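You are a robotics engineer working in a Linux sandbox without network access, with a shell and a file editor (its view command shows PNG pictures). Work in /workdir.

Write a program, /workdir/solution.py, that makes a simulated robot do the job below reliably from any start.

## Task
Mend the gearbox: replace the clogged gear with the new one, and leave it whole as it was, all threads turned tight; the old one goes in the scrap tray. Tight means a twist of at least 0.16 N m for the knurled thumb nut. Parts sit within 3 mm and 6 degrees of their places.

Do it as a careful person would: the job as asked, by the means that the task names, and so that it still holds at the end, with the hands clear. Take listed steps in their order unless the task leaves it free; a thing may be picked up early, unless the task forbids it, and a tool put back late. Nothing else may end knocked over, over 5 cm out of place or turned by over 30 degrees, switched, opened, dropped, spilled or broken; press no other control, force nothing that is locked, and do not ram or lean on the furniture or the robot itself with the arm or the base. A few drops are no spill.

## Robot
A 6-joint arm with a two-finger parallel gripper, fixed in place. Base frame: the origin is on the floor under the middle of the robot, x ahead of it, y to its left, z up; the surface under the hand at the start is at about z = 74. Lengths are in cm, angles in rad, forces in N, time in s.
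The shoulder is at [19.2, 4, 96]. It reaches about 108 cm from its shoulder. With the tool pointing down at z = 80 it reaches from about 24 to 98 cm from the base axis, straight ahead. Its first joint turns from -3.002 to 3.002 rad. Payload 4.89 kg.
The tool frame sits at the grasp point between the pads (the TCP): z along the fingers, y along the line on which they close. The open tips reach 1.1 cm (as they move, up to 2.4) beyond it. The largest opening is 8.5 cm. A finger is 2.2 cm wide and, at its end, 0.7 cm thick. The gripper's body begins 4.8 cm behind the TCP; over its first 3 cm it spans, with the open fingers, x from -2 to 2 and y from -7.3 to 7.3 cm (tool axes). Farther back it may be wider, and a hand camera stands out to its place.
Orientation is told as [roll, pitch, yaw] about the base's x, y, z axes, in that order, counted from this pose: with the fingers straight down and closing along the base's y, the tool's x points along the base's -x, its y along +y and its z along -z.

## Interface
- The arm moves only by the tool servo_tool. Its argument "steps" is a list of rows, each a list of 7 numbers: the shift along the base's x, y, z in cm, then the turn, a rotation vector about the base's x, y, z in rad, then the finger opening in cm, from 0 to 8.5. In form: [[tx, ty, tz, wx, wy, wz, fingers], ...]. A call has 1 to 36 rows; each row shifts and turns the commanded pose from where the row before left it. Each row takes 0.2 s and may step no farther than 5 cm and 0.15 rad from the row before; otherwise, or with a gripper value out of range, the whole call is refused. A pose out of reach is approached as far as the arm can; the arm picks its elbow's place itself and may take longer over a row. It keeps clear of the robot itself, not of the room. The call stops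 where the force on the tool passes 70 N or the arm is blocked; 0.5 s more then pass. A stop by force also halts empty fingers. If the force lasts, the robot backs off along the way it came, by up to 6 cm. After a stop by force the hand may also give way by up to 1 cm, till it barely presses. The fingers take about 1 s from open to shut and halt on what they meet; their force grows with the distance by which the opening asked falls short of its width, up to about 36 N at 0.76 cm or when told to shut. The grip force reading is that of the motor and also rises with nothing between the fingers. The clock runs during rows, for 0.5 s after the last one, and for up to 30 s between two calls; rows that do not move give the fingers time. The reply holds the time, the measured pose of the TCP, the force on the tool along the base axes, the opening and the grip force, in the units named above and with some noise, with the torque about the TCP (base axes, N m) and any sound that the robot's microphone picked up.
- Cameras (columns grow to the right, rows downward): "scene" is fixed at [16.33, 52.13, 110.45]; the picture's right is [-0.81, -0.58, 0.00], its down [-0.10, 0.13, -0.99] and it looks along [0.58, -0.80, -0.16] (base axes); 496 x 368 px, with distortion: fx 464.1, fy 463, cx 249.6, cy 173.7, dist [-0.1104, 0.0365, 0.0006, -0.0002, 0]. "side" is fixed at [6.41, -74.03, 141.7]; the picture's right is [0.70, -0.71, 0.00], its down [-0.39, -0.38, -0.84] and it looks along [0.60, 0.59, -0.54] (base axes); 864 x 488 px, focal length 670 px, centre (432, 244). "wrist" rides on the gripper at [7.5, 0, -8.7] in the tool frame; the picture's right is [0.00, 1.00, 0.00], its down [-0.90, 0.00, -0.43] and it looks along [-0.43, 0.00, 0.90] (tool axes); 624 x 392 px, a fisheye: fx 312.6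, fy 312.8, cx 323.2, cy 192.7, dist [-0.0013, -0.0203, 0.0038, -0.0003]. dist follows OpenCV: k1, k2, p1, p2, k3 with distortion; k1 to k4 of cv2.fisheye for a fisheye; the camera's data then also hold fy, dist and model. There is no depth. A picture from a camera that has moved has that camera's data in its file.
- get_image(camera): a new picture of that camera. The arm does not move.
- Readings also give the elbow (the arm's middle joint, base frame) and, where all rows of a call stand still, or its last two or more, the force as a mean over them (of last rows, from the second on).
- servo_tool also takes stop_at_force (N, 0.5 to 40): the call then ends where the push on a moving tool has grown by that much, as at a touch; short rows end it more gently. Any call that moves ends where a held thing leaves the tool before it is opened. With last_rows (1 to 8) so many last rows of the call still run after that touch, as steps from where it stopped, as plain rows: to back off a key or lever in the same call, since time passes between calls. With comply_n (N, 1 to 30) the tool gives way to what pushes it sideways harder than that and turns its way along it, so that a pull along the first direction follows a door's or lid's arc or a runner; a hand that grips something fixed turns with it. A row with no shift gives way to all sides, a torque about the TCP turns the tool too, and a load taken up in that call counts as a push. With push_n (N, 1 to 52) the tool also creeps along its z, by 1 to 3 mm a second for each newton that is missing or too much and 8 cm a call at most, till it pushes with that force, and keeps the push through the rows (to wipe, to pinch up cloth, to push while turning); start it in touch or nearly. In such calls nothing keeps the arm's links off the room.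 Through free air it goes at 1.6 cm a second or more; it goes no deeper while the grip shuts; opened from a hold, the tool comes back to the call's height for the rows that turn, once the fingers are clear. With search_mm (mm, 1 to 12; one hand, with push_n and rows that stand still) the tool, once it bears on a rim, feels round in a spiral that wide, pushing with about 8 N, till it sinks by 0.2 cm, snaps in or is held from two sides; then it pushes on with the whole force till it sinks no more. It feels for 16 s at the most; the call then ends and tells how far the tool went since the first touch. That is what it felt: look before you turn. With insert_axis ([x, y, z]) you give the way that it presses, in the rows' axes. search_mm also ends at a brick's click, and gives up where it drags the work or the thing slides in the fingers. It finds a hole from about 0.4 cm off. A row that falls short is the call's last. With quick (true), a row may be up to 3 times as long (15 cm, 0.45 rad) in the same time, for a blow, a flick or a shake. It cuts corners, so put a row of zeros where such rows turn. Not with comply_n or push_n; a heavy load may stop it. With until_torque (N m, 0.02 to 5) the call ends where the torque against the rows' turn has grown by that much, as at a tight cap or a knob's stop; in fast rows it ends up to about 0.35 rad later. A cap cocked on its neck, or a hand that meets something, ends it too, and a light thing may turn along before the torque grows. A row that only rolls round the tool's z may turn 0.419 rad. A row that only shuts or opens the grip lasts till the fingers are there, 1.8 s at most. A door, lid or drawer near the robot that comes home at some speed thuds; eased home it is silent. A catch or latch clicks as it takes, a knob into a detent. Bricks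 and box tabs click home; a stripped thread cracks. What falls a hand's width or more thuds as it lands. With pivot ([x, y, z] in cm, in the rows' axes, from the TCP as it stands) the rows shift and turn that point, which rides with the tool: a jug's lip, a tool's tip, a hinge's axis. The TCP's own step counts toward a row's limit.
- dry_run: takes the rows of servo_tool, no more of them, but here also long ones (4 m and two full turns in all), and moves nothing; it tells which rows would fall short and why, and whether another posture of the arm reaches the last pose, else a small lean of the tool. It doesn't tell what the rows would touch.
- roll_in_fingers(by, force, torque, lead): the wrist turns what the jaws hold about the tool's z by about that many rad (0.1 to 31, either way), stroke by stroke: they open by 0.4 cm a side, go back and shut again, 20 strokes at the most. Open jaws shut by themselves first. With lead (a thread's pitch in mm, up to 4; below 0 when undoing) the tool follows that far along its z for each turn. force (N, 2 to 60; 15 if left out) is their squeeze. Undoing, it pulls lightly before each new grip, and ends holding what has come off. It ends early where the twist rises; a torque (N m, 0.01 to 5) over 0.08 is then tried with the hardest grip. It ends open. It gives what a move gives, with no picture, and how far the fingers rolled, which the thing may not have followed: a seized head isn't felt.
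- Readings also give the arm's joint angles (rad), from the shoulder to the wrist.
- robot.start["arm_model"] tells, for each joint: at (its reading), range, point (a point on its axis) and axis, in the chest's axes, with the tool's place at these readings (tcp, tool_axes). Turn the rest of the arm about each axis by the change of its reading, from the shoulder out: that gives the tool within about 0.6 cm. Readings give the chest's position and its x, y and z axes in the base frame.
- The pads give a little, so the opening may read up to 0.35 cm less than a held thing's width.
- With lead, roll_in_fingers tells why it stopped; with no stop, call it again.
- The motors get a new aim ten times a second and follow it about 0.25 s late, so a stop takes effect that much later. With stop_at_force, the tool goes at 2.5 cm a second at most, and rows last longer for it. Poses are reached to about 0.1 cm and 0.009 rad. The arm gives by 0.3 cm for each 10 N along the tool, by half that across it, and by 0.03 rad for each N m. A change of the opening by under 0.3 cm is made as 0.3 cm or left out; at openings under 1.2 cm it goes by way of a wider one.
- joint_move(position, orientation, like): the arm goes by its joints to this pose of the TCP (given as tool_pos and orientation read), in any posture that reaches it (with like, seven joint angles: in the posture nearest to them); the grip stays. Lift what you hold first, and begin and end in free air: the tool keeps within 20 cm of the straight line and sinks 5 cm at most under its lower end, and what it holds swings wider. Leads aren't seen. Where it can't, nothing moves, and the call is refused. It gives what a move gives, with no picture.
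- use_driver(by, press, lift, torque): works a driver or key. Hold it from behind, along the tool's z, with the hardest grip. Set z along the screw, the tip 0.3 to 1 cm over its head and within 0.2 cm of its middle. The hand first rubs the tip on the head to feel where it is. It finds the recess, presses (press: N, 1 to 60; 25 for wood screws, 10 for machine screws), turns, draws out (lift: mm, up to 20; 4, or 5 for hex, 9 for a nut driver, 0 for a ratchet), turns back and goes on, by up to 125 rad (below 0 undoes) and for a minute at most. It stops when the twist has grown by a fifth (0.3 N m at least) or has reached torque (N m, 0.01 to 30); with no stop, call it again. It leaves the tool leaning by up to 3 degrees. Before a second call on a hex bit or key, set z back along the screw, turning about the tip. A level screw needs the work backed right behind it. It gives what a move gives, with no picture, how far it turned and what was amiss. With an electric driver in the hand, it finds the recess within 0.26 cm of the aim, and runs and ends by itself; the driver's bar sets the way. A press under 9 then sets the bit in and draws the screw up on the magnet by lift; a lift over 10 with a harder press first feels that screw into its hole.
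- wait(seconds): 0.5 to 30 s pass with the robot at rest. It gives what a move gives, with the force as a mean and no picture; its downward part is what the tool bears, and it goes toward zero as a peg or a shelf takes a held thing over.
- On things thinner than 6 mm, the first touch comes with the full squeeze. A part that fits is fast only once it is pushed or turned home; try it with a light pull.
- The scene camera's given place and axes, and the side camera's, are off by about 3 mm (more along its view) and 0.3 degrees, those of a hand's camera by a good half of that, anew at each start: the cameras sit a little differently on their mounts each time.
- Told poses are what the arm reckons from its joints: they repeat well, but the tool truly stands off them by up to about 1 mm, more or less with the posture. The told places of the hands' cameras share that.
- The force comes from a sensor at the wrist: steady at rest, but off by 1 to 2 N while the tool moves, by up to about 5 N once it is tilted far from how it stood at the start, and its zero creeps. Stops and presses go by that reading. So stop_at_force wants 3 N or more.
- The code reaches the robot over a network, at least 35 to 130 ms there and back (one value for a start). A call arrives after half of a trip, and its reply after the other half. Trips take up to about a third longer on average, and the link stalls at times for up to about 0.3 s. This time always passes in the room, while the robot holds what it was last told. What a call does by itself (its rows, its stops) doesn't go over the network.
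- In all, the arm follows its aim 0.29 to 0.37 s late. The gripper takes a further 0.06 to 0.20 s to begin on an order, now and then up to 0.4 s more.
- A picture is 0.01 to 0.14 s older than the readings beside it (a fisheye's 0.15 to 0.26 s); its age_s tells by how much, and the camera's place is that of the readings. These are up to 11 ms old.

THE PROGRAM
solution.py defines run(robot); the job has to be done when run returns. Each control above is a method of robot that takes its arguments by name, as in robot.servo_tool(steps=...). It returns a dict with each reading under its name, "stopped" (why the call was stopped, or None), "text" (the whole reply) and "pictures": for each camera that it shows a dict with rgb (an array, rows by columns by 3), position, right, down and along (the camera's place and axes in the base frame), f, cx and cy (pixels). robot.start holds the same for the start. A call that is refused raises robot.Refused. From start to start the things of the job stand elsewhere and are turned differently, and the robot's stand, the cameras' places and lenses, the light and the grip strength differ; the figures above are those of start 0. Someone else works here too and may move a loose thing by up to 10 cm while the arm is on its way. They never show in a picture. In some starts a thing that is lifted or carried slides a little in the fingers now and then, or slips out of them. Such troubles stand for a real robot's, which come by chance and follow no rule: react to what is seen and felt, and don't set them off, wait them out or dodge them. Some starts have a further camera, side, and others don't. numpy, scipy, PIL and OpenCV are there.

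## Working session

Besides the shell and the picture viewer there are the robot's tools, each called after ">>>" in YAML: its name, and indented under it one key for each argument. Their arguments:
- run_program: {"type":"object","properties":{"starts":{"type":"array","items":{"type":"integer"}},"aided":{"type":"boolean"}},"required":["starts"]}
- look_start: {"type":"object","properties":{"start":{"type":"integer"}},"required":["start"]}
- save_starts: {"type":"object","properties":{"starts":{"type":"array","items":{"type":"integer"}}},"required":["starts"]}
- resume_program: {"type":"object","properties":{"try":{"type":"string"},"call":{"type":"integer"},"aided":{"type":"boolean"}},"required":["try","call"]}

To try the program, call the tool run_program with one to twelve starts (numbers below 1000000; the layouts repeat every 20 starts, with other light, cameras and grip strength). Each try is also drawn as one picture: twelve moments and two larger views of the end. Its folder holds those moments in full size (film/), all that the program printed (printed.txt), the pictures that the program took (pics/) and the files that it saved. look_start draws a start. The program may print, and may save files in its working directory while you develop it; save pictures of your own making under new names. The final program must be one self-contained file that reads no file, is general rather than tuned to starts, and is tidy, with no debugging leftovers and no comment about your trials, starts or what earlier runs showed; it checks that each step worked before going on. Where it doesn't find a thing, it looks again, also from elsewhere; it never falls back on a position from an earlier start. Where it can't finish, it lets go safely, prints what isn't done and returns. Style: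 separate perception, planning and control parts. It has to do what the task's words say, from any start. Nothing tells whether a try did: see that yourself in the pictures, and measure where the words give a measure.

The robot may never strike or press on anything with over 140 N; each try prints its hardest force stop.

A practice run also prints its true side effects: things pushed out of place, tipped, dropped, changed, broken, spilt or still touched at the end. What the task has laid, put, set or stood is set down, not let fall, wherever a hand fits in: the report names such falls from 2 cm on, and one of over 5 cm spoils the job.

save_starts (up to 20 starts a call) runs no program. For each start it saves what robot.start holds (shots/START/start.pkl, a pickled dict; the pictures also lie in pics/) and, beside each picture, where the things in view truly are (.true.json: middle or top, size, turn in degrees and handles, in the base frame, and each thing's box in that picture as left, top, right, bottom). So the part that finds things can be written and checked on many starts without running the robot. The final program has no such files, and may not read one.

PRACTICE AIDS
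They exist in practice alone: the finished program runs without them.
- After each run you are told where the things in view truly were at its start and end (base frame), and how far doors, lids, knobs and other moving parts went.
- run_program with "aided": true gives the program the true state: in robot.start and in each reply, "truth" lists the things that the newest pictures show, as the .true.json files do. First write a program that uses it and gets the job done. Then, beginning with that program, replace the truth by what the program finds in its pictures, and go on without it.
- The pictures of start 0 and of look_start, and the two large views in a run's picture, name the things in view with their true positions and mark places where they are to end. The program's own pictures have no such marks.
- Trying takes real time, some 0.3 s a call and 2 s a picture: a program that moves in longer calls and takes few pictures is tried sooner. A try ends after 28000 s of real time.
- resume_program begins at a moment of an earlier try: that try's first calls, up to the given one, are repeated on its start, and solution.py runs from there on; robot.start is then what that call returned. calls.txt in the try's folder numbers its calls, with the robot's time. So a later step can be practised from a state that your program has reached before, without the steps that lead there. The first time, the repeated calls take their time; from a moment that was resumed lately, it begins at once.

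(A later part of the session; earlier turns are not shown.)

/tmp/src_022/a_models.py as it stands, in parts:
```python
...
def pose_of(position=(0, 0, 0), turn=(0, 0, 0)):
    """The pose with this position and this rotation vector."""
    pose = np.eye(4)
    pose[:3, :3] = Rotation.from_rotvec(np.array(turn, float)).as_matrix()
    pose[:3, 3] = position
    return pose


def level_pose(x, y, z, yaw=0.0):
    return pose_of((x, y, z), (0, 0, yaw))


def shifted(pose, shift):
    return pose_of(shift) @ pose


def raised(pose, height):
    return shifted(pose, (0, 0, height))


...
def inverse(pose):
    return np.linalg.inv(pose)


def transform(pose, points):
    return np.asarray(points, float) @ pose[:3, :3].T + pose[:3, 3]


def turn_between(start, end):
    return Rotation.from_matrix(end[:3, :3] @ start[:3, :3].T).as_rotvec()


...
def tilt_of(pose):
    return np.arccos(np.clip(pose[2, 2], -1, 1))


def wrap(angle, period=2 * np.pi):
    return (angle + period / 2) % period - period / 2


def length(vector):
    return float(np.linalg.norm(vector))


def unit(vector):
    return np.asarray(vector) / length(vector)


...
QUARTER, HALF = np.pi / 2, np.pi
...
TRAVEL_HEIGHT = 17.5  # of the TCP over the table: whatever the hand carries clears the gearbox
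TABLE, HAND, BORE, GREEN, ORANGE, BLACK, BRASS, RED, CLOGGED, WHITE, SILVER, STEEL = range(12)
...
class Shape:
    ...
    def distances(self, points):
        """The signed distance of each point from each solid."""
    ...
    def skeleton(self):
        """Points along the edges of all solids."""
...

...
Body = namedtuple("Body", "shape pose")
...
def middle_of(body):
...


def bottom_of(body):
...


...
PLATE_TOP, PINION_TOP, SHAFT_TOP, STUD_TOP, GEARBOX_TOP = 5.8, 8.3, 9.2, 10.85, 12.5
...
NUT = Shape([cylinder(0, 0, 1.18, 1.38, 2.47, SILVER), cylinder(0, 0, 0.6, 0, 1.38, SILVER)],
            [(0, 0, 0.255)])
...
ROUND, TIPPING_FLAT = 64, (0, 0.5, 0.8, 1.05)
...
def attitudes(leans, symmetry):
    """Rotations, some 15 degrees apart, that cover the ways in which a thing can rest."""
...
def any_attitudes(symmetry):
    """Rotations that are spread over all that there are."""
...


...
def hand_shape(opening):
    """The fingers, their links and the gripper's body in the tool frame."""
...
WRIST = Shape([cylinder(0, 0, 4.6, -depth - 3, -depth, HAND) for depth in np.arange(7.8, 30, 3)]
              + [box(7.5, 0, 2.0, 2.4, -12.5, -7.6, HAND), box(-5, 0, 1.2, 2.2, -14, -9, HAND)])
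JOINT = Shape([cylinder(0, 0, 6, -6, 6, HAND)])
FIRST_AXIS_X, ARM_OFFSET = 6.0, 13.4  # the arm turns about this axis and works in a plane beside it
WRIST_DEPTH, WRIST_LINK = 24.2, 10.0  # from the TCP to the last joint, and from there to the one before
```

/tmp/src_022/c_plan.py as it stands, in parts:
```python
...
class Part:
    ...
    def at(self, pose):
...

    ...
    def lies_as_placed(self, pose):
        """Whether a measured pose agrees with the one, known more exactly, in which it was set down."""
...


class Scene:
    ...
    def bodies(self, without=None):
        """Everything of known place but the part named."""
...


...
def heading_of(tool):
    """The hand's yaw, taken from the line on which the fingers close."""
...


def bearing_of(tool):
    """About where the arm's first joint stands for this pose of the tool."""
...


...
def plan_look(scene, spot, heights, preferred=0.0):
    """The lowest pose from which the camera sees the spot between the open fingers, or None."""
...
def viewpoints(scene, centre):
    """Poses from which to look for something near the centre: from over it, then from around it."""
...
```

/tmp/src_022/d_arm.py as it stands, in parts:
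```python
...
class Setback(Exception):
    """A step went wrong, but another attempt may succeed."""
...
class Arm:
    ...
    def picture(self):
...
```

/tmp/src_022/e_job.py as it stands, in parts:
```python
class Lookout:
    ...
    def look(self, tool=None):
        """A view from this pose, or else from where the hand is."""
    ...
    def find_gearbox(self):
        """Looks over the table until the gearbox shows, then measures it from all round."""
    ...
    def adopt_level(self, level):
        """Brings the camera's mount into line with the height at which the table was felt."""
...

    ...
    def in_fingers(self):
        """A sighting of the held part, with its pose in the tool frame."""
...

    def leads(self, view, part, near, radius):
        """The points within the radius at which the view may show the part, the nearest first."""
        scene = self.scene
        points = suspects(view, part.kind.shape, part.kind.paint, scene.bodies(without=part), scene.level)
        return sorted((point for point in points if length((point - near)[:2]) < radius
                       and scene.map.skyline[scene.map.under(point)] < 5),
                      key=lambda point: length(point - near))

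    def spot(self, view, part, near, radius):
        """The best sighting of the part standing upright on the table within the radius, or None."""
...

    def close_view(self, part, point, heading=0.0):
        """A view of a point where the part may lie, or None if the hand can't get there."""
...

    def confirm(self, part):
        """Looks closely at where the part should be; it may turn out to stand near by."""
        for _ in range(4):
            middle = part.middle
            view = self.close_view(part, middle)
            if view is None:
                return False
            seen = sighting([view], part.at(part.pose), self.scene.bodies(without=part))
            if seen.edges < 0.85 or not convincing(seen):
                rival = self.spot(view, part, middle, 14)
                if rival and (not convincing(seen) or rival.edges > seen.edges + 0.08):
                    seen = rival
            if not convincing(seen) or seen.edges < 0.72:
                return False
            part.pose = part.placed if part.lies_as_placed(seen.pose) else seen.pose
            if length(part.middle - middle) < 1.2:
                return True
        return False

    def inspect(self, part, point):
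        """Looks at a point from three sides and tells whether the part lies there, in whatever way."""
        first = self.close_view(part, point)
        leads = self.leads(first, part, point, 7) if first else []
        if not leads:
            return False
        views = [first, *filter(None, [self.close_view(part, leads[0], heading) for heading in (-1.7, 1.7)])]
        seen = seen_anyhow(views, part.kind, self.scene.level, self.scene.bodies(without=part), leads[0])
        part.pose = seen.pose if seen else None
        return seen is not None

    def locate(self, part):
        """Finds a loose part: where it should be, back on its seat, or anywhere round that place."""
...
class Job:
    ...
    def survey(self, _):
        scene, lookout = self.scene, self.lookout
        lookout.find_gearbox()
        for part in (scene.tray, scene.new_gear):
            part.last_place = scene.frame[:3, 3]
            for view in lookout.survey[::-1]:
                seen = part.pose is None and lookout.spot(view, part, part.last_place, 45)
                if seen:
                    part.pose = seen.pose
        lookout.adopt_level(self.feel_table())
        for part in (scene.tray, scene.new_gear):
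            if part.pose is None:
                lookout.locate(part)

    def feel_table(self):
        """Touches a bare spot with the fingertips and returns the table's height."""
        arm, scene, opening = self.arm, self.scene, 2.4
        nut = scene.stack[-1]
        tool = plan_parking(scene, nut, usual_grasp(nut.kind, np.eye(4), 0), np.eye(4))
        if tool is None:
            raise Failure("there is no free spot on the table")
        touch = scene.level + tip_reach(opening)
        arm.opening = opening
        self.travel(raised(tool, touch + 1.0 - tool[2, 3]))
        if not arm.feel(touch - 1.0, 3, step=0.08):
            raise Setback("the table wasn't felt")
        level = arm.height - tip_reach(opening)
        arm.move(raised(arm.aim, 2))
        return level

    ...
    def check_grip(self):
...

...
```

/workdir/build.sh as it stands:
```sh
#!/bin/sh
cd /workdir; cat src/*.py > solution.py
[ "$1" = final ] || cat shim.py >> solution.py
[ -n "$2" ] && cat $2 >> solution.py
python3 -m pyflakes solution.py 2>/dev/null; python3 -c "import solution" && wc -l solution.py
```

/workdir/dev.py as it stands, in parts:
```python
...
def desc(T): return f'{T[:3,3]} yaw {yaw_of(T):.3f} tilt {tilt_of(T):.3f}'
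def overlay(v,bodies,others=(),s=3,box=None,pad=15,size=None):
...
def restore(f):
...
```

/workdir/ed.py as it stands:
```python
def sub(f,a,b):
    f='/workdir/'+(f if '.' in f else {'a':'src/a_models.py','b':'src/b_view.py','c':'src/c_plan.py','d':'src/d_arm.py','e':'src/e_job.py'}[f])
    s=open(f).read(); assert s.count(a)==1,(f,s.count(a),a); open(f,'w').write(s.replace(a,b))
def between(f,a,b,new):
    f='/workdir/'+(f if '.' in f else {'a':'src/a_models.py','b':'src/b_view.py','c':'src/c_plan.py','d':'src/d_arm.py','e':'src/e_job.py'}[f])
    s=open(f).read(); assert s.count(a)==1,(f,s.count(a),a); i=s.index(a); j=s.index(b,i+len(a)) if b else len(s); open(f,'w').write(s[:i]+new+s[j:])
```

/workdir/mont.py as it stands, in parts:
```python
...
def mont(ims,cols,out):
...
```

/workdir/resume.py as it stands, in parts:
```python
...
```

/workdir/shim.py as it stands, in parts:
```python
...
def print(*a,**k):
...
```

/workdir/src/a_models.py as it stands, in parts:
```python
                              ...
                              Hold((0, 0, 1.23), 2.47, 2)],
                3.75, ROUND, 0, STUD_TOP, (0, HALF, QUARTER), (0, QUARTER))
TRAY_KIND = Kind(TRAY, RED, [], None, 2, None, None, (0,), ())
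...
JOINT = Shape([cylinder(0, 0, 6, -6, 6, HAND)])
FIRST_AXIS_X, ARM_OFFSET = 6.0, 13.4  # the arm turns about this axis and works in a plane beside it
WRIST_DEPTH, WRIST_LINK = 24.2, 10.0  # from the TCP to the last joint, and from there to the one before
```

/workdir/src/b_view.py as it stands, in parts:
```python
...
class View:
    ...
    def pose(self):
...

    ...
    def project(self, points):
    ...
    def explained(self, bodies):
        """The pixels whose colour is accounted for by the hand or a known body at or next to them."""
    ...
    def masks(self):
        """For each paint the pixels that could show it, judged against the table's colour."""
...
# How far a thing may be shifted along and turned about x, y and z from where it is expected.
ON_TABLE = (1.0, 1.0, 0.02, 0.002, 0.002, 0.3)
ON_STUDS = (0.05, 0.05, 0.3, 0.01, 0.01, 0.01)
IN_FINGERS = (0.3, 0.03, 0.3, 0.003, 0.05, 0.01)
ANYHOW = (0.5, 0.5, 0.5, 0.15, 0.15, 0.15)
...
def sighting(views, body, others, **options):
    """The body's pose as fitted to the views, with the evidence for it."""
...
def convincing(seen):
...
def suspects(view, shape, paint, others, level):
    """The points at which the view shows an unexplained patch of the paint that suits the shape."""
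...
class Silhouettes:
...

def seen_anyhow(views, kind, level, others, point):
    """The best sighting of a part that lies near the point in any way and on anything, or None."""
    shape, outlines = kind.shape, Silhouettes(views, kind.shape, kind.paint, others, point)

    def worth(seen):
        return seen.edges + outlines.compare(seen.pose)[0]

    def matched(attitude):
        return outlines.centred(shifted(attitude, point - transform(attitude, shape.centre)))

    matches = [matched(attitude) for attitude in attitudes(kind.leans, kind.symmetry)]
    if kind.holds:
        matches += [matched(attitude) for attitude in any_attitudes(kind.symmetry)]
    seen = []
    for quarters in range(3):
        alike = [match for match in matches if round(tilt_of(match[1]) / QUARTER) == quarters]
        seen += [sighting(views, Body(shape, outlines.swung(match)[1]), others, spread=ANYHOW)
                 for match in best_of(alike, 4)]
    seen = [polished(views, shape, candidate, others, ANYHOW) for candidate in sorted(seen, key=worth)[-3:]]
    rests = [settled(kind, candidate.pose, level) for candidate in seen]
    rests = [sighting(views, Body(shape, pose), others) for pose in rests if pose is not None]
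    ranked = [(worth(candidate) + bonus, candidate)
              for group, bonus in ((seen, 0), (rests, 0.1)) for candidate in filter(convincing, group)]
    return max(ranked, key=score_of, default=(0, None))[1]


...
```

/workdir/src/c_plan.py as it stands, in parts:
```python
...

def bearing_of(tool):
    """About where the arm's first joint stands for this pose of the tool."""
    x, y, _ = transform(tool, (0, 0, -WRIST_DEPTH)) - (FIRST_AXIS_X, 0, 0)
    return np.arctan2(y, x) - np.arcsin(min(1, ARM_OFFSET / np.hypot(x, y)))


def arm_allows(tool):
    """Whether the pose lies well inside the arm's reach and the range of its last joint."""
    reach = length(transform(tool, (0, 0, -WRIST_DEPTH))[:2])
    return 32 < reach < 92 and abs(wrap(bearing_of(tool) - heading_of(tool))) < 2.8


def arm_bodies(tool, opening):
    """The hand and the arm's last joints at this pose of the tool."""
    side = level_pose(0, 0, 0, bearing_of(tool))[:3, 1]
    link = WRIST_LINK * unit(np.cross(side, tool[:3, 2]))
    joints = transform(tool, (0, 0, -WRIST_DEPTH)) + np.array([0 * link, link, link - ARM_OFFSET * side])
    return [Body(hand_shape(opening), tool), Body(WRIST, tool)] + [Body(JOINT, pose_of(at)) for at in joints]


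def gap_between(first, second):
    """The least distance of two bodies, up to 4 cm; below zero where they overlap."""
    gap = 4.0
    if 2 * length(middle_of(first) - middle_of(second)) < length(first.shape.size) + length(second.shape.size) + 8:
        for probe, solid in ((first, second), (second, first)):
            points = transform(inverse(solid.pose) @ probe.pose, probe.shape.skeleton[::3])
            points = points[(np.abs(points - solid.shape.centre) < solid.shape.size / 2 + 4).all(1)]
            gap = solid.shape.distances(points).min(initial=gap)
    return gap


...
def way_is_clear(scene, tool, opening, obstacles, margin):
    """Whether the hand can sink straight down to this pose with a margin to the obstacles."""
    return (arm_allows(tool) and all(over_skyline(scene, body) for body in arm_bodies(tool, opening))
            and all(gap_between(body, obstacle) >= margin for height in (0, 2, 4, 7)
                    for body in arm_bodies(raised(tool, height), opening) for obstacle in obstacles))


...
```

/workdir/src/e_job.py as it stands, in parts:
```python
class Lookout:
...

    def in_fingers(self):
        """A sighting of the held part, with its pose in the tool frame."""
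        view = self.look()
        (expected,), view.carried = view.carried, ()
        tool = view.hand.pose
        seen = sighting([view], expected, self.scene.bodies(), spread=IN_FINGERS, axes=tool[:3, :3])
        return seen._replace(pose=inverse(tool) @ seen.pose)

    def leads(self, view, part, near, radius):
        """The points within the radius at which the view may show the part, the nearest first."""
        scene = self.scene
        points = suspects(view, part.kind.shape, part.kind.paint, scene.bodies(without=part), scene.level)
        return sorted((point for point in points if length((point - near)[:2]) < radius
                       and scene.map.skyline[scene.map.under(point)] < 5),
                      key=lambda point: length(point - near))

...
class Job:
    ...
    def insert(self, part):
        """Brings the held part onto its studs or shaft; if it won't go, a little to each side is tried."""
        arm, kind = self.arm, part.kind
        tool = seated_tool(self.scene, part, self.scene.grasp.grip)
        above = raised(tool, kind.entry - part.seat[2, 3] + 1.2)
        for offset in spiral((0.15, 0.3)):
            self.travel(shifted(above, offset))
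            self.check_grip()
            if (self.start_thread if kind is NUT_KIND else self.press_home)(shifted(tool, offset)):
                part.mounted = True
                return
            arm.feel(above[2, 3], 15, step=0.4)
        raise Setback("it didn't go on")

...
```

View /workdir/v/a.png

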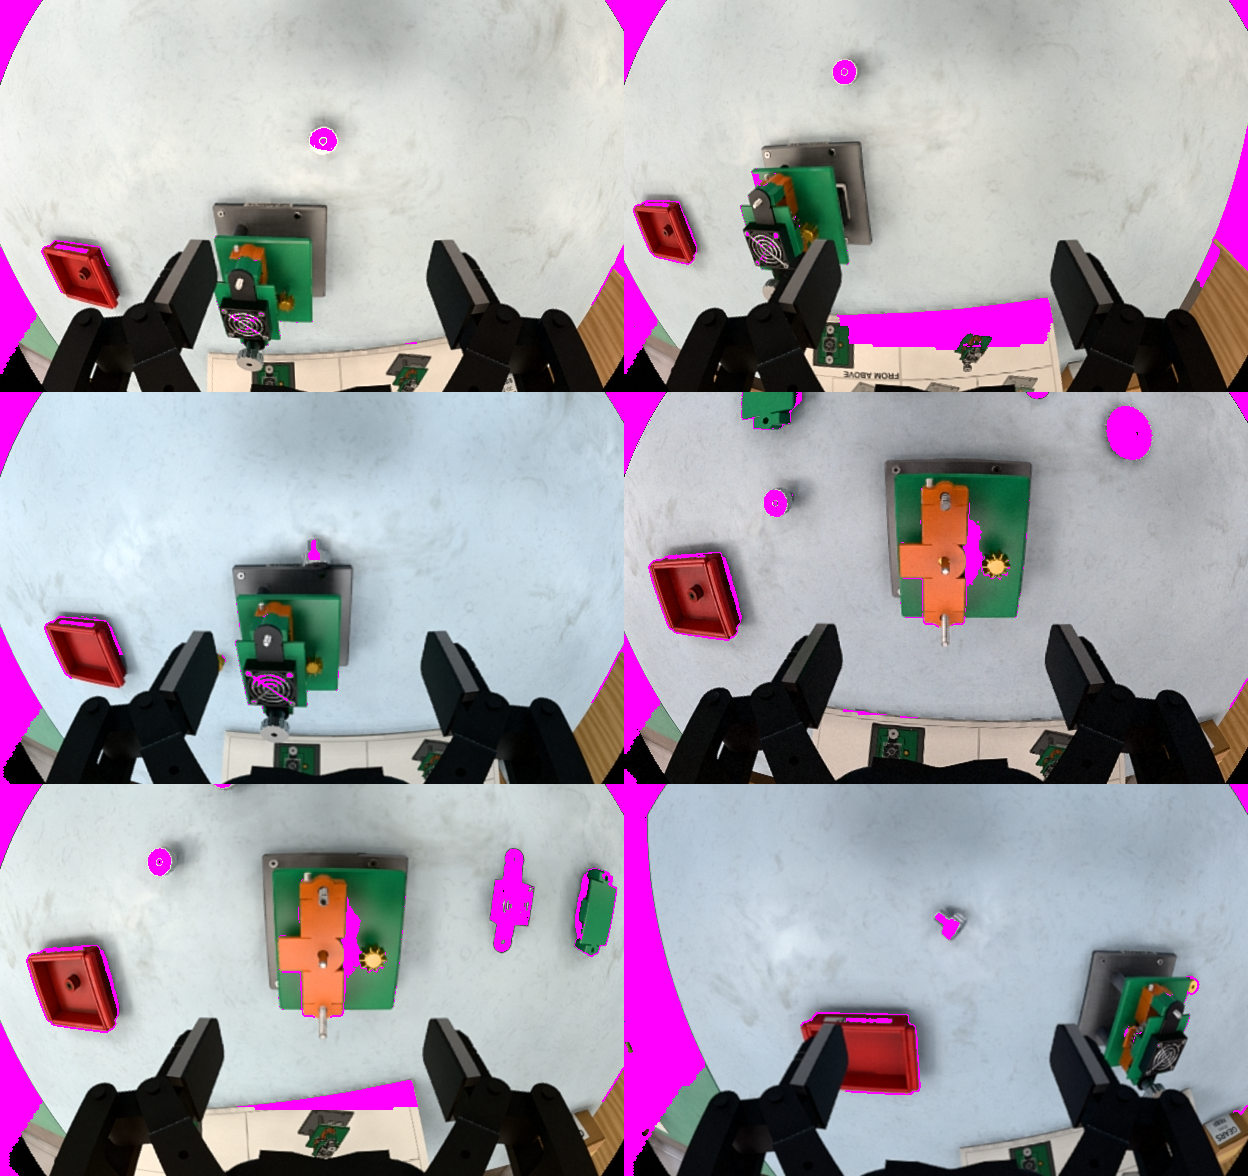

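```bash
cd /workdir; python3 - <<'E'
from ed import *
sub('a',"3.75, ROUND, 0, STUD_TOP, (0, HALF, QUARTER), (0, QUARTER))","3.75, ROUND, 0, STUD_TOP, (0, HALF, QUARTER, 1.17), (0, QUARTER))")
sub('a',"""FIRST_AXIS_X, ARM_OFFSET = 6.0, 13.4  # the arm turns about this axis and works in a plane beside it
""","""SHOULDER, ARM_OFFSET = np.array([6.0, 0.0, 96.0]), 13.4  # the arm works in a plane beside this point
""")
sub('b',"ON_TABLE = (1.0, 1.0, 0.02,","ON_TABLE = (1.0, 1.0, 0.002,")
sub('b',"def seen_anyhow(",'''def supported(body, others, level):
    """Whether a body neither floats nor sinks into the table or into the others."""
    points = transform(body.pose, body.shape.skeleton[::3])
    gaps = [other.shape.distances(transform(inverse(other.pose), points)).min() for other in others]
    return -0.35 < min([bottom_of(body) - level, *gaps]) < 0.6


def seen_anyhow(''')
sub('b',"""    matches = [matched(attitude) for attitude in attitudes(kind.leans, kind.symmetry)]
    if kind.holds:
        matches += [matched(attitude) for attitude in any_attitudes(kind.symmetry)]
""","""    matches = [matched(attitude)
               for attitude in attitudes(kind.leans, kind.symmetry) + any_attitudes(kind.symmetry)]
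""")
sub('b',"""    ranked = [(worth(candidate) + bonus, candidate)
              for group, bonus in ((seen, 0), (rests, 0.1)) for candidate in filter(convincing, group)]
""","""    ranked = [(worth(candidate) + bonus, candidate) for group, bonus in ((seen, 0), (rests, 0.1))
              for candidate in filter(convincing, group) if supported(Body(shape, candidate.pose), others, level)]
""")
between('c',"def bearing_of(tool):","def gap_between",'''def bearing_of(tool):
    """About where the arm's first joint stands for this pose of the tool."""
    x, y, _ = transform(tool, (0, 0, -WRIST_DEPTH)) - SHOULDER
    return np.arctan2(y, x) - np.arcsin(min(1, ARM_OFFSET / np.hypot(x, y)))


def wrist_joints(tool):
    """The places of the arm's last three joints, from the hand back."""
    side = level_pose(0, 0, 0, bearing_of(tool))[:3, 1]
    link = WRIST_LINK * unit(np.cross(side, tool[:3, 2]))
    return transform(tool, (0, 0, -WRIST_DEPTH)) + np.array([0 * link, link, link - ARM_OFFSET * side])


def arm_allows(tool):
    """Whether the pose lies inside the arm's reach and the range of its last joint."""
    last, _, first = wrist_joints(tool)
    return (length(last[:2]) > 32 and length(first - SHOULDER) < 80.8
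            and abs(wrap(bearing_of(tool) - heading_of(tool))) < 2.8)


def arm_bodies(tool, opening):
    """The hand and the arm's last joints at this pose of the tool."""
    return ([Body(hand_shape(opening), tool), Body(WRIST, tool)]
            + [Body(JOINT, pose_of(joint)) for joint in wrist_joints(tool)])


''')
sub('c',"""    return (arm_allows(tool) and all(over_skyline""","""    overhead = raised(tool, max(0, scene.level + TRAVEL_HEIGHT - tool[2, 3]))
    return (arm_allows(tool) and arm_allows(overhead)
            and all(over_skyline""")
# job
between('e',"        lookout.find_gearbox()\n","    def feel_table",'''        lookout.find_gearbox()
        lookout.adopt_level(self.feel_table())
        for part in (scene.tray, scene.new_gear):
            part.last_place = scene.frame[:3, 3]
            seen = next(filter(None, (lookout.spot(view, part, part.last_place, 45)
                                      for view in lookout.survey[::-1])), None)
            if seen:
                part.pose = seen.pose
            else:
                lookout.locate(part)

''')
sub('e','''        """The points within the radius at which the view may show the part, the nearest first."""
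        scene = self.scene
        points = suspects(view, part.kind.shape, part.kind.paint, scene.bodies(without=part), scene.level)
''','''        """The points within the radius at which the view may show the part, the near and low first."""
        scene = self.scene
        points = suspects(view, part.kind.shape, part.kind.paint, scene.bodies(without=part), scene.level)
''')
sub('e',"key=lambda point: length(point - near))","key=lambda point: length((point - near)[:2]) + point[2])")
sub('e',"""            if not convincing(seen) or seen.edges < 0.72:
                return False
            part.pose = part.placed if part.lies_as_placed(seen.pose) else seen.pose
""","""            as_placed = part.lies_as_placed(seen.pose)
            if not convincing(seen) or (seen.edges < 0.72 and not as_placed):
                return False
            part.pose = part.placed if as_placed else seen.pose
""")
sub('e',"""        views = [first, *filter(None, [self.close_view(part, leads[0], heading) for heading in (-1.7, 1.7)])]
        seen = seen_anyhow(views, part.kind, self.scene.level, self.scene.bodies(without=part), leads[0])
""","""        if part is self.scene.tray:
            seen = self.spot(first, part, point, 7)
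        else:
            views = [first, *filter(None, [self.close_view(part, leads[0], heading) for heading in (-1.7, 1.7)])]
            seen = seen_anyhow(views, part.kind, self.scene.level, self.scene.bodies(without=part), leads[0])
""")
E
grep -n "FIRST_AXIS" src/*.py *.py | grep -v solution; sed -n '/def check_grip/,/def press_home/p' src/e_job.py
```

```text
    def check_grip(self):
        part, grip = self.scene.held, self.scene.grasp.grip
        seen = self.lookout.in_fingers()
        slide = length(middle_of(part.at(seen.pose)) - middle_of(part.at(grip)))
        if not convincing(seen) or slide > 0.22 or length(turn_between(grip, seen.pose)) > 0.06:
            raise Setback("it has shifted in the fingers")

    def press_home(self, tool):
```

```bash
cd /workdir; python3 - <<'E'
from ed import *
between('e',"    def in_fingers(self):","    def leads(",'''    def in_fingers(self):
        """Whether the held part still sits in the fingers as it was taken."""
        view = self.look()
        (expected,), view.carried = view.carried, ()
        seen = sighting([view], expected, self.scene.bodies(), spread=IN_FINGERS, axes=view.hand.pose[:3, :3])
        slide = middle_of(expected._replace(pose=seen.pose)) - middle_of(expected)
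        sight = unit(middle_of(expected) - view.eye)
        # Its distance from the camera is judged less surely than its place in the picture.
        return (convincing(seen) and length(slide - 0.5 * (slide @ sight) * sight) < 0.2
                and length(turn_between(expected.pose, seen.pose)) < 0.06)

''')
between('e',"    def check_grip(self):","    def press_home","")
sub('e',"            self.check_grip()\n","""            if not self.lookout.in_fingers():
                raise Setback("it has shifted in the fingers")
""")
E
./build.sh; python3 - <<'E'
from dev import *
s,v,st=restore('runs/022_start4/p031.pkl')
for h in (16.5,22,32): 
    t=plan_look(s,np.array([74,-55,75.5]),(h,)); print(h,t is not None and desc(t))
print(len(list(viewpoints(s,np.array([74,-55,75.5])))))
for run,ps,pt in (('12',(7,8,9),(66.5,-26,86.3)),('15',(66,67,68),(60.836,-10.887,86.305)),('12',(6,7,8),(60.3,-21.7,75.3))):
    R=[restore(f'runs/022_start{run}/p{p:03d}.pkl') for p in ps]; s=R[0][0]; q=s.stack[-1]; q.pose=None
    t=time.time(); r=seen_anyhow([x[1] for x in R],q.kind,s.level,s.bodies(),np.array(pt)); print(run,r and (middle_of(q.at(r.pose)),tilt_of(r.pose),r.edges,r.colour),time.time()-t)
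E
```

```text
1905 solution.py
16.5 [ 74. -55.  92.] yaw 3.142 tilt 3.142
22 [ 74.  -55.   97.5] yaw 3.142 tilt 3.142
32 False
12
12 None 6.715916395187378
15 None 4.886243104934692
12 (array([ 61.181, -21.641,  76.088]), np.float64(1.0016280864073006), 0.5694444444444444, 0.8332381496287835) 6.407613515853882
```

```bash
cd /workdir; python3 resume.py runs/022_start12 s03 "MAX_STEPS=1"
```

```text
1908 solution.py
state time 149.9 take off the second thumb nut -> call (63, 149.9, 'servo_tool')
```

>>> resume_program:
  try: "022_start12"
  call: 63
  aided: true

```text
start 12: the program ran to its end; ended at 670 s after 219 calls; force stops 0; side effects: none; picture: runs/023_start12/film.png
truly, at the start (base frame, cm): new gear middle [74.3, -33.7, 74.7], turned -27.0 degrees; filament guide middle [68.0, -25.7, 80.7], turned -90.0 degrees; large reduction gear middle [68.0, -25.0, 82.4], turned -90.0 degrees; gear cover middle [68.0, -25.0, 82.6], turned -90.0 degrees; bracket fan middle [68.0, -25.0, 84.4], turned -90.0 degrees; knurled thumb nut middle [63.8, -25.0, 85.2], turned -90.0 degrees; knurled thumb nut middle [72.2, -25.0, 85.2], turned -90.0 degrees; scrap tray top [74.0, -55.0, 74.4], turned -90.0 degrees
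truly, at the end (base frame, cm): new gear middle [74.3, -33.7, 74.7], turned -27.0 degrees; filament guide middle [68.0, -25.7, 80.7], turned -90.0 degrees; large reduction gear middle [68.0, -24.9, 82.4], turned -90.0 degrees; gear cover middle [68.0, -25.0, 82.6], turned -90.0 degrees; bracket fan middle [68.0, -25.0, 84.4], turned -90.0 degrees; knurled thumb nut middle [60.3, -21.6, 75.3], turned -28.0 degrees; knurled thumb nut middle [72.2, -25.0, 85.2], turned -90.0 degrees; scrap tray top [74.0, -55.0, 74.4], turned -90.0 degrees; scrap tray middle [74.0, -55.0, 75.5], turned -90.0 degrees
[669.6] Stopped: the second thumb nut wasn't found. Not done: take off the second thumb nut.
```

```bash
cd /workdir; cut -c1-170 runs/023_start12/log.txt | head -30;  python3 - <<'E'
from dev import *
ims=[]
for p in (2,3,4):
    s,v,st=restore(f'runs/023_start12/p{p:03d}.pkl')
    a=v.raw[:,:,::-1].astype(np.uint8).copy()
    m=v.masks[SILVER]&~v.explained(s.bodies(without=s.stack[-1]))
    b=a.copy(); b[m]=(255,0,255)
    c=v.project(np.array([60.3,-21.6,75.3])).astype(int)
    ims+=[a]+[cv2.resize(x[max(0,c[1]-50):c[1]+48,c[0]-78:c[0]+78],None,fx=4,fy=4,interpolation=cv2.INTER_CUBIC) for x in(a,b)]
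mont(ims,3,'v/a.png')
E
```

```text
[149.9] == s01 take off the second thumb nut
   p1 leads second thumb nut: [[60.3, -21.7, 75.3], [66.1, -25.3, 86.3], [72.2, -47.8, 75.3], [69.3, -53.9, 75.8]] [([60.3, -21.6, 75.3], -28.0, 51), ([72.2, -25.0, 85.2]
   p4 anyhow 3 views at [ 60.098 -21.426  75.265]: None cpu 4
   p7 anyhow 3 views at [ 61.018 -21.489  75.265]: None cpu 5
   p9 leads second thumb nut: [[60.9, -21.2, 75.3], [63.2, -26.8, 81.1], [65.5, -25.9, 84.9], [72.4, -47.4, 75.3], [69.4, -54.9, 75.3]] [([60.3, -21.6, 75.3], -28.0, 51),
   p12 anyhow 3 views at [ 60.507 -21.458  75.265]: None cpu 5
   p15 anyhow 3 views at [ 69.084 -54.483  75.265]: None cpu 4
   p16 leads second thumb nut: [[60.0, -21.4, 75.3], [69.1, -53.8, 76.0]] [([60.3, -21.6, 75.3], -28.0, 51), ([72.2, -25.0, 85.2], -90.0, 0)]
   p17 leads second thumb nut: [[59.7, -21.7, 75.3], [32.0, 0.6, 75.3], [32.1, -50.2, 75.3]] [([60.3, -21.6, 75.3], -28.0, 51), ([72.2, -25.0, 85.2], -90.0, 0)]
   p20 leads second thumb nut: [[60.3, -21.5, 75.3], [65.7, -26.7, 86.3], [69.4, -54.4, 75.6]] [([60.3, -21.6, 75.3], -28.0, 51), ([72.2, -25.0, 85.2], -90.0, 0)]
   p21 leads second thumb nut: [[61.2, -21.3, 75.3], [73.6, -48.0, 75.3]] [([60.3, -21.6, 75.3], -28.0, 51), ([72.2, -25.0, 85.2], -90.0, 0)]
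   p22 leads second thumb nut: [[61.1, -22.0, 75.3], [74.9, -27.8, 75.3], [70.3, -25.9, 84.9]] [([60.3, -21.6, 75.3], -28.0, 51), ([72.2, -25.0, 85.2], -90.0, 0)]
   p25 anyhow 3 views at [ 74.142 -34.471  75.265]: None cpu 4
   p27 leads second thumb nut: [[69.4, -51.4, 75.8], [69.2, -56.4, 75.9]] [([60.3, -21.6, 75.3], -28.0, 51), ([72.2, -25.0, 85.2], -90.0, 0)]
   p29 leads second thumb nut: [] [([60.3, -21.6, 75.3], -28.0, 51), ([72.2, -25.0, 85.2], -90.0, 0)]
   p30 leads second thumb nut: [[59.6, -21.8, 75.3], [69.2, -54.0, 75.8], [73.7, 34.5, 75.3]] [([60.3, -21.6, 75.3], -28.0, 51), ([72.2, -25.0, 85.2], -90.0, 0)]
   p32 leads second thumb nut: [[75.0, -34.0, 75.3]] [([60.3, -21.6, 75.3], -28.0, 51), ([72.2, -25.0, 85.2], -90.0, 0)]
   p34 leads second thumb nut: [[74.0, -48.2, 75.3]] [([60.3, -21.6, 75.3], -28.0, 51), ([72.2, -25.0, 85.2], -90.0, 0)]
   p35 leads second thumb nut: [[60.3, -21.7, 75.3], [66.1, -25.3, 86.3], [71.8, -47.8, 75.3], [69.4, -54.1, 75.7]] [([60.3, -21.6, 75.3], -28.0, 51), ([72.2, -25.0, 85.2
   p38 anyhow 3 views at [ 60.116 -21.482  75.265]: None cpu 4
   p41 anyhow 3 views at [ 60.992 -21.462  75.265]: None cpu 5
   p43 leads second thumb nut: [[61.0, -21.2, 75.3], [63.1, -26.8, 81.1], [65.5, -26.0, 84.9], [72.5, -47.4, 75.3], [69.4, -54.4, 75.3]] [([60.3, -21.6, 75.3], -28.0, 51)
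   p46 anyhow 3 views at [ 60.493 -21.373  75.265]: None cpu 5
   p49 anyhow 3 views at [ 69.096 -54.418  75.265]: None cpu 1
   p50 leads second thumb nut: [[59.9, -21.3, 75.3], [69.1, -53.7, 76.0]] [([60.3, -21.6, 75.3], -28.0, 51), ([72.2, -25.0, 85.2], -90.0, 0)]
   p51 leads second thumb nut: [[59.7, -21.7, 75.3], [32.2, 0.5, 75.3], [32.3, -50.3, 75.3]] [([60.3, -21.6, 75.3], -28.0, 51), ([72.2, -25.0, 85.2], -90.0, 0)]
   p54 leads second thumb nut: [[60.4, -21.4, 75.3], [65.9, -26.5, 86.3], [69.4, -54.3, 75.6]] [([60.3, -21.6, 75.3], -28.0, 51), ([72.2, -25.0, 85.2], -90.0, 0)]
   p55 leads second thumb nut: [[61.1, -21.3, 75.3], [67.7, -25.8, 86.3], [73.7, -48.0, 75.3]] [([60.3, -21.6, 75.3], -28.0, 51), ([72.2, -25.0, 85.2], -90.0, 0)]
   p56 leads second thumb nut: [[61.1, -21.8, 75.3], [70.6, -25.7, 84.9]] [([60.3, -21.6, 75.3], -28.0, 51), ([72.2, -25.0, 85.2], -90.0, 0)]
   p58 leads second thumb nut: [[69.2, -51.6, 75.3], [69.3, -57.3, 75.3]] [([60.3, -21.6, 75.3], -28.0, 51), ([72.2, -25.0, 85.2], -90.0, 0)]
```

View /workdir/v/a.png

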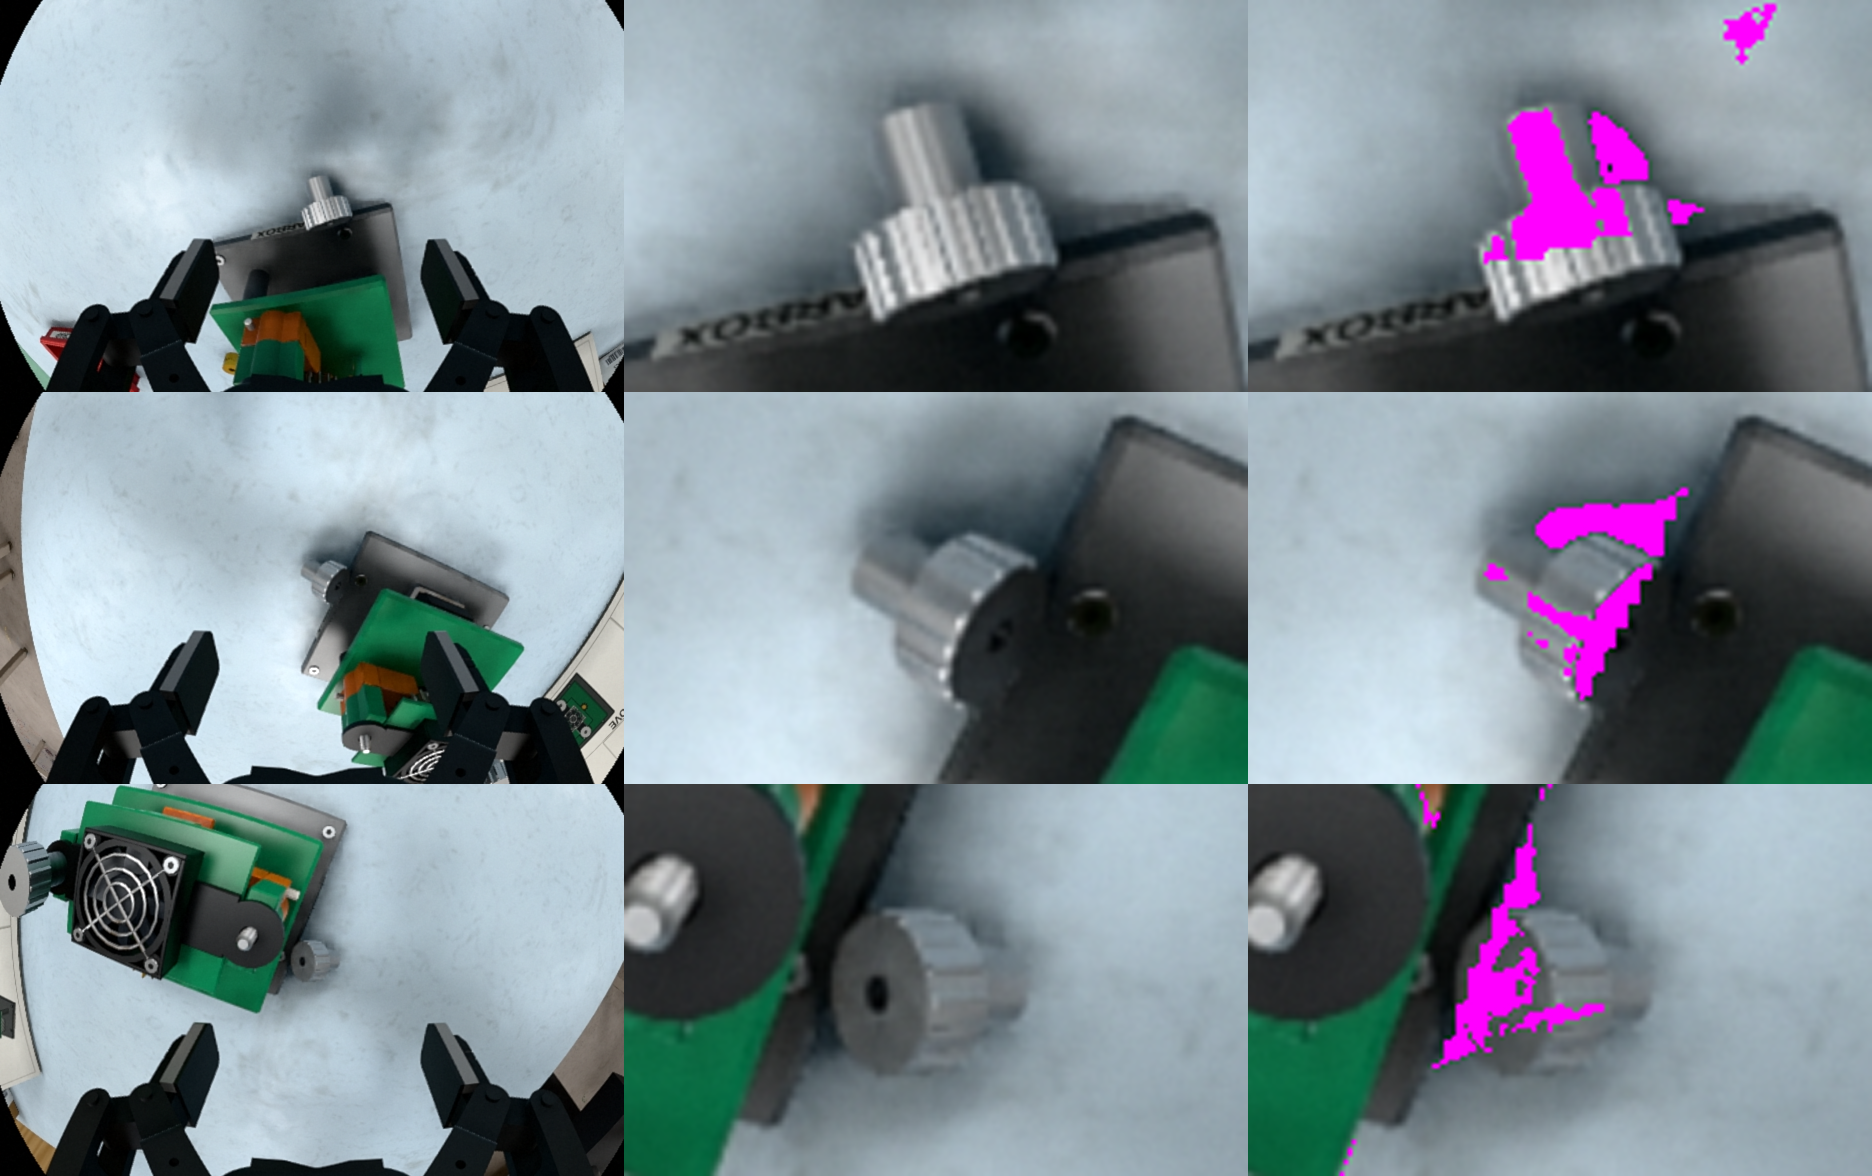

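```bash
cd /workdir; python3 - <<'E'
from dev import *
R=[restore(f'runs/023_start12/p{p:03d}.pkl') for p in (2,3,4)]; s=R[0][0]; q=s.stack[-1]; V=[x[1] for x in R]
print(R[0][2]['truth'])
best=None
for yaw in (-.2,0,.2):
  for t in (.8,.95,1.1):
    P=level_pose(0,0,0,yaw)@pose_of(turn=(0,t,0)); P=shifted(P,np.array([60.35,-21.55,75.3])-transform(P,NUT.centre))
    r=sighting(V,q.at(P),s.bodies(),spread=ANYHOW); print(middle_of(q.at(r.pose)),r.pose[:3,2],round(r.edges,2),round(r.colour,2),supported(q.at(r.pose),s.bodies(),s.level))
    if best is None or r.edges>best.edges: best=r
mont([overlay(v,[q.at(best.pose)],s.bodies(),s=6,size=450) for v in V],3,'v/a.png')
E
```

```text
[{'name': 'new gear', 'centre': [74.3, -33.7, 74.7], 'size': [1.8, 1.8, 1.4], 'yaw': -27.0, 'tilt': 0, 'foot_top_z': [74.0, 75.4]}, {'name': 'filament guide', 'centre': [68.0, -25.7, 80.7], 'size': [4.3, 10.0, 1.8], 'yaw': -90.0, 'tilt': 0, 'foot_top_z': [79.8, 81.5]}, {'name': 'large reduction gear', 'centre': [68.0, -24.9, 82.4], 'size': [5.1, 5.1, 1.8], 'yaw': -90.0, 'tilt': 0, 'foot_top_z': [81.5, 83.3]}, {'name': 'gear cover', 'centre': [68.0, -25.0, 82.6], 'size': [5.4, 10.0, 2.2], 'yaw': -90.0, 'tilt': 0, 'foot_top_z': [81.5, 83.7]}, {'name': 'bracket fan', 'centre': [68.0, -25.0, 84.4], 'size': [4.0, 10.6, 1.4], 'yaw': -90.0, 'tilt': 0, 'foot_top_z': [83.7, 85.1]}, {'name': 'knurled thumb nut', 'centre': [60.3, -21.6, 75.3], 'size': [2.4, 2.4, 2.5], 'yaw': -28.0, 'tilt': 51, 'foot_top_z': [73.3, 77.3]}, {'name': 'knurled thumb nut', 'centre': [72.2, -25.0, 85.2], 'size': [2.4, 2.4, 2.5], 'yaw': -90.0, 'tilt': 0, 'foot_top_z': [84.0, 86.5]}, {'name': 'scrap tray', 'top': [74.0, -55.0, 74.4], 'size': [9.4, 7.4], 'yaw': -90.0}, {'name': 'scrap tray', 'centre': [74.0, -55.0, 75.5], 'size': [12.8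, 9.0, 3.0], 'yaw': -90.0, 'tilt': 0, 'foot_top_z': [74.0, 77.0]}, {'name': 'leaflet', 'centre': [97.8, -14.5, 87.3], 'size': [42.0, 19.3, 26.5], 'yaw': -90.0, 'tilt': 0, 'foot_top_z': [74.0, 100.5]}]
[ 60.295 -21.611  75.381] [0.78  0.099 0.618] 0.84 0.4 True
[ 60.295 -21.617  75.385] [0.78  0.101 0.618] 0.82 0.4 True
[ 60.295 -21.613  75.385] [0.779 0.099 0.619] 0.82 0.4 True
[ 60.296 -21.616  75.383] [0.779 0.102 0.618] 0.82 0.4 True
[ 60.296 -21.616  75.384] [0.779 0.102 0.618] 0.82 0.4 True
[ 60.295 -21.617  75.385] [0.78  0.102 0.618] 0.82 0.4 True
[ 60.296 -21.615  75.382] [0.779 0.102 0.618] 0.83 0.4 True
[ 60.296 -21.616  75.384] [0.779 0.103 0.618] 0.82 0.4 True
[ 60.296 -21.616  75.383] [0.779 0.103 0.618] 0.82 0.4 True
```

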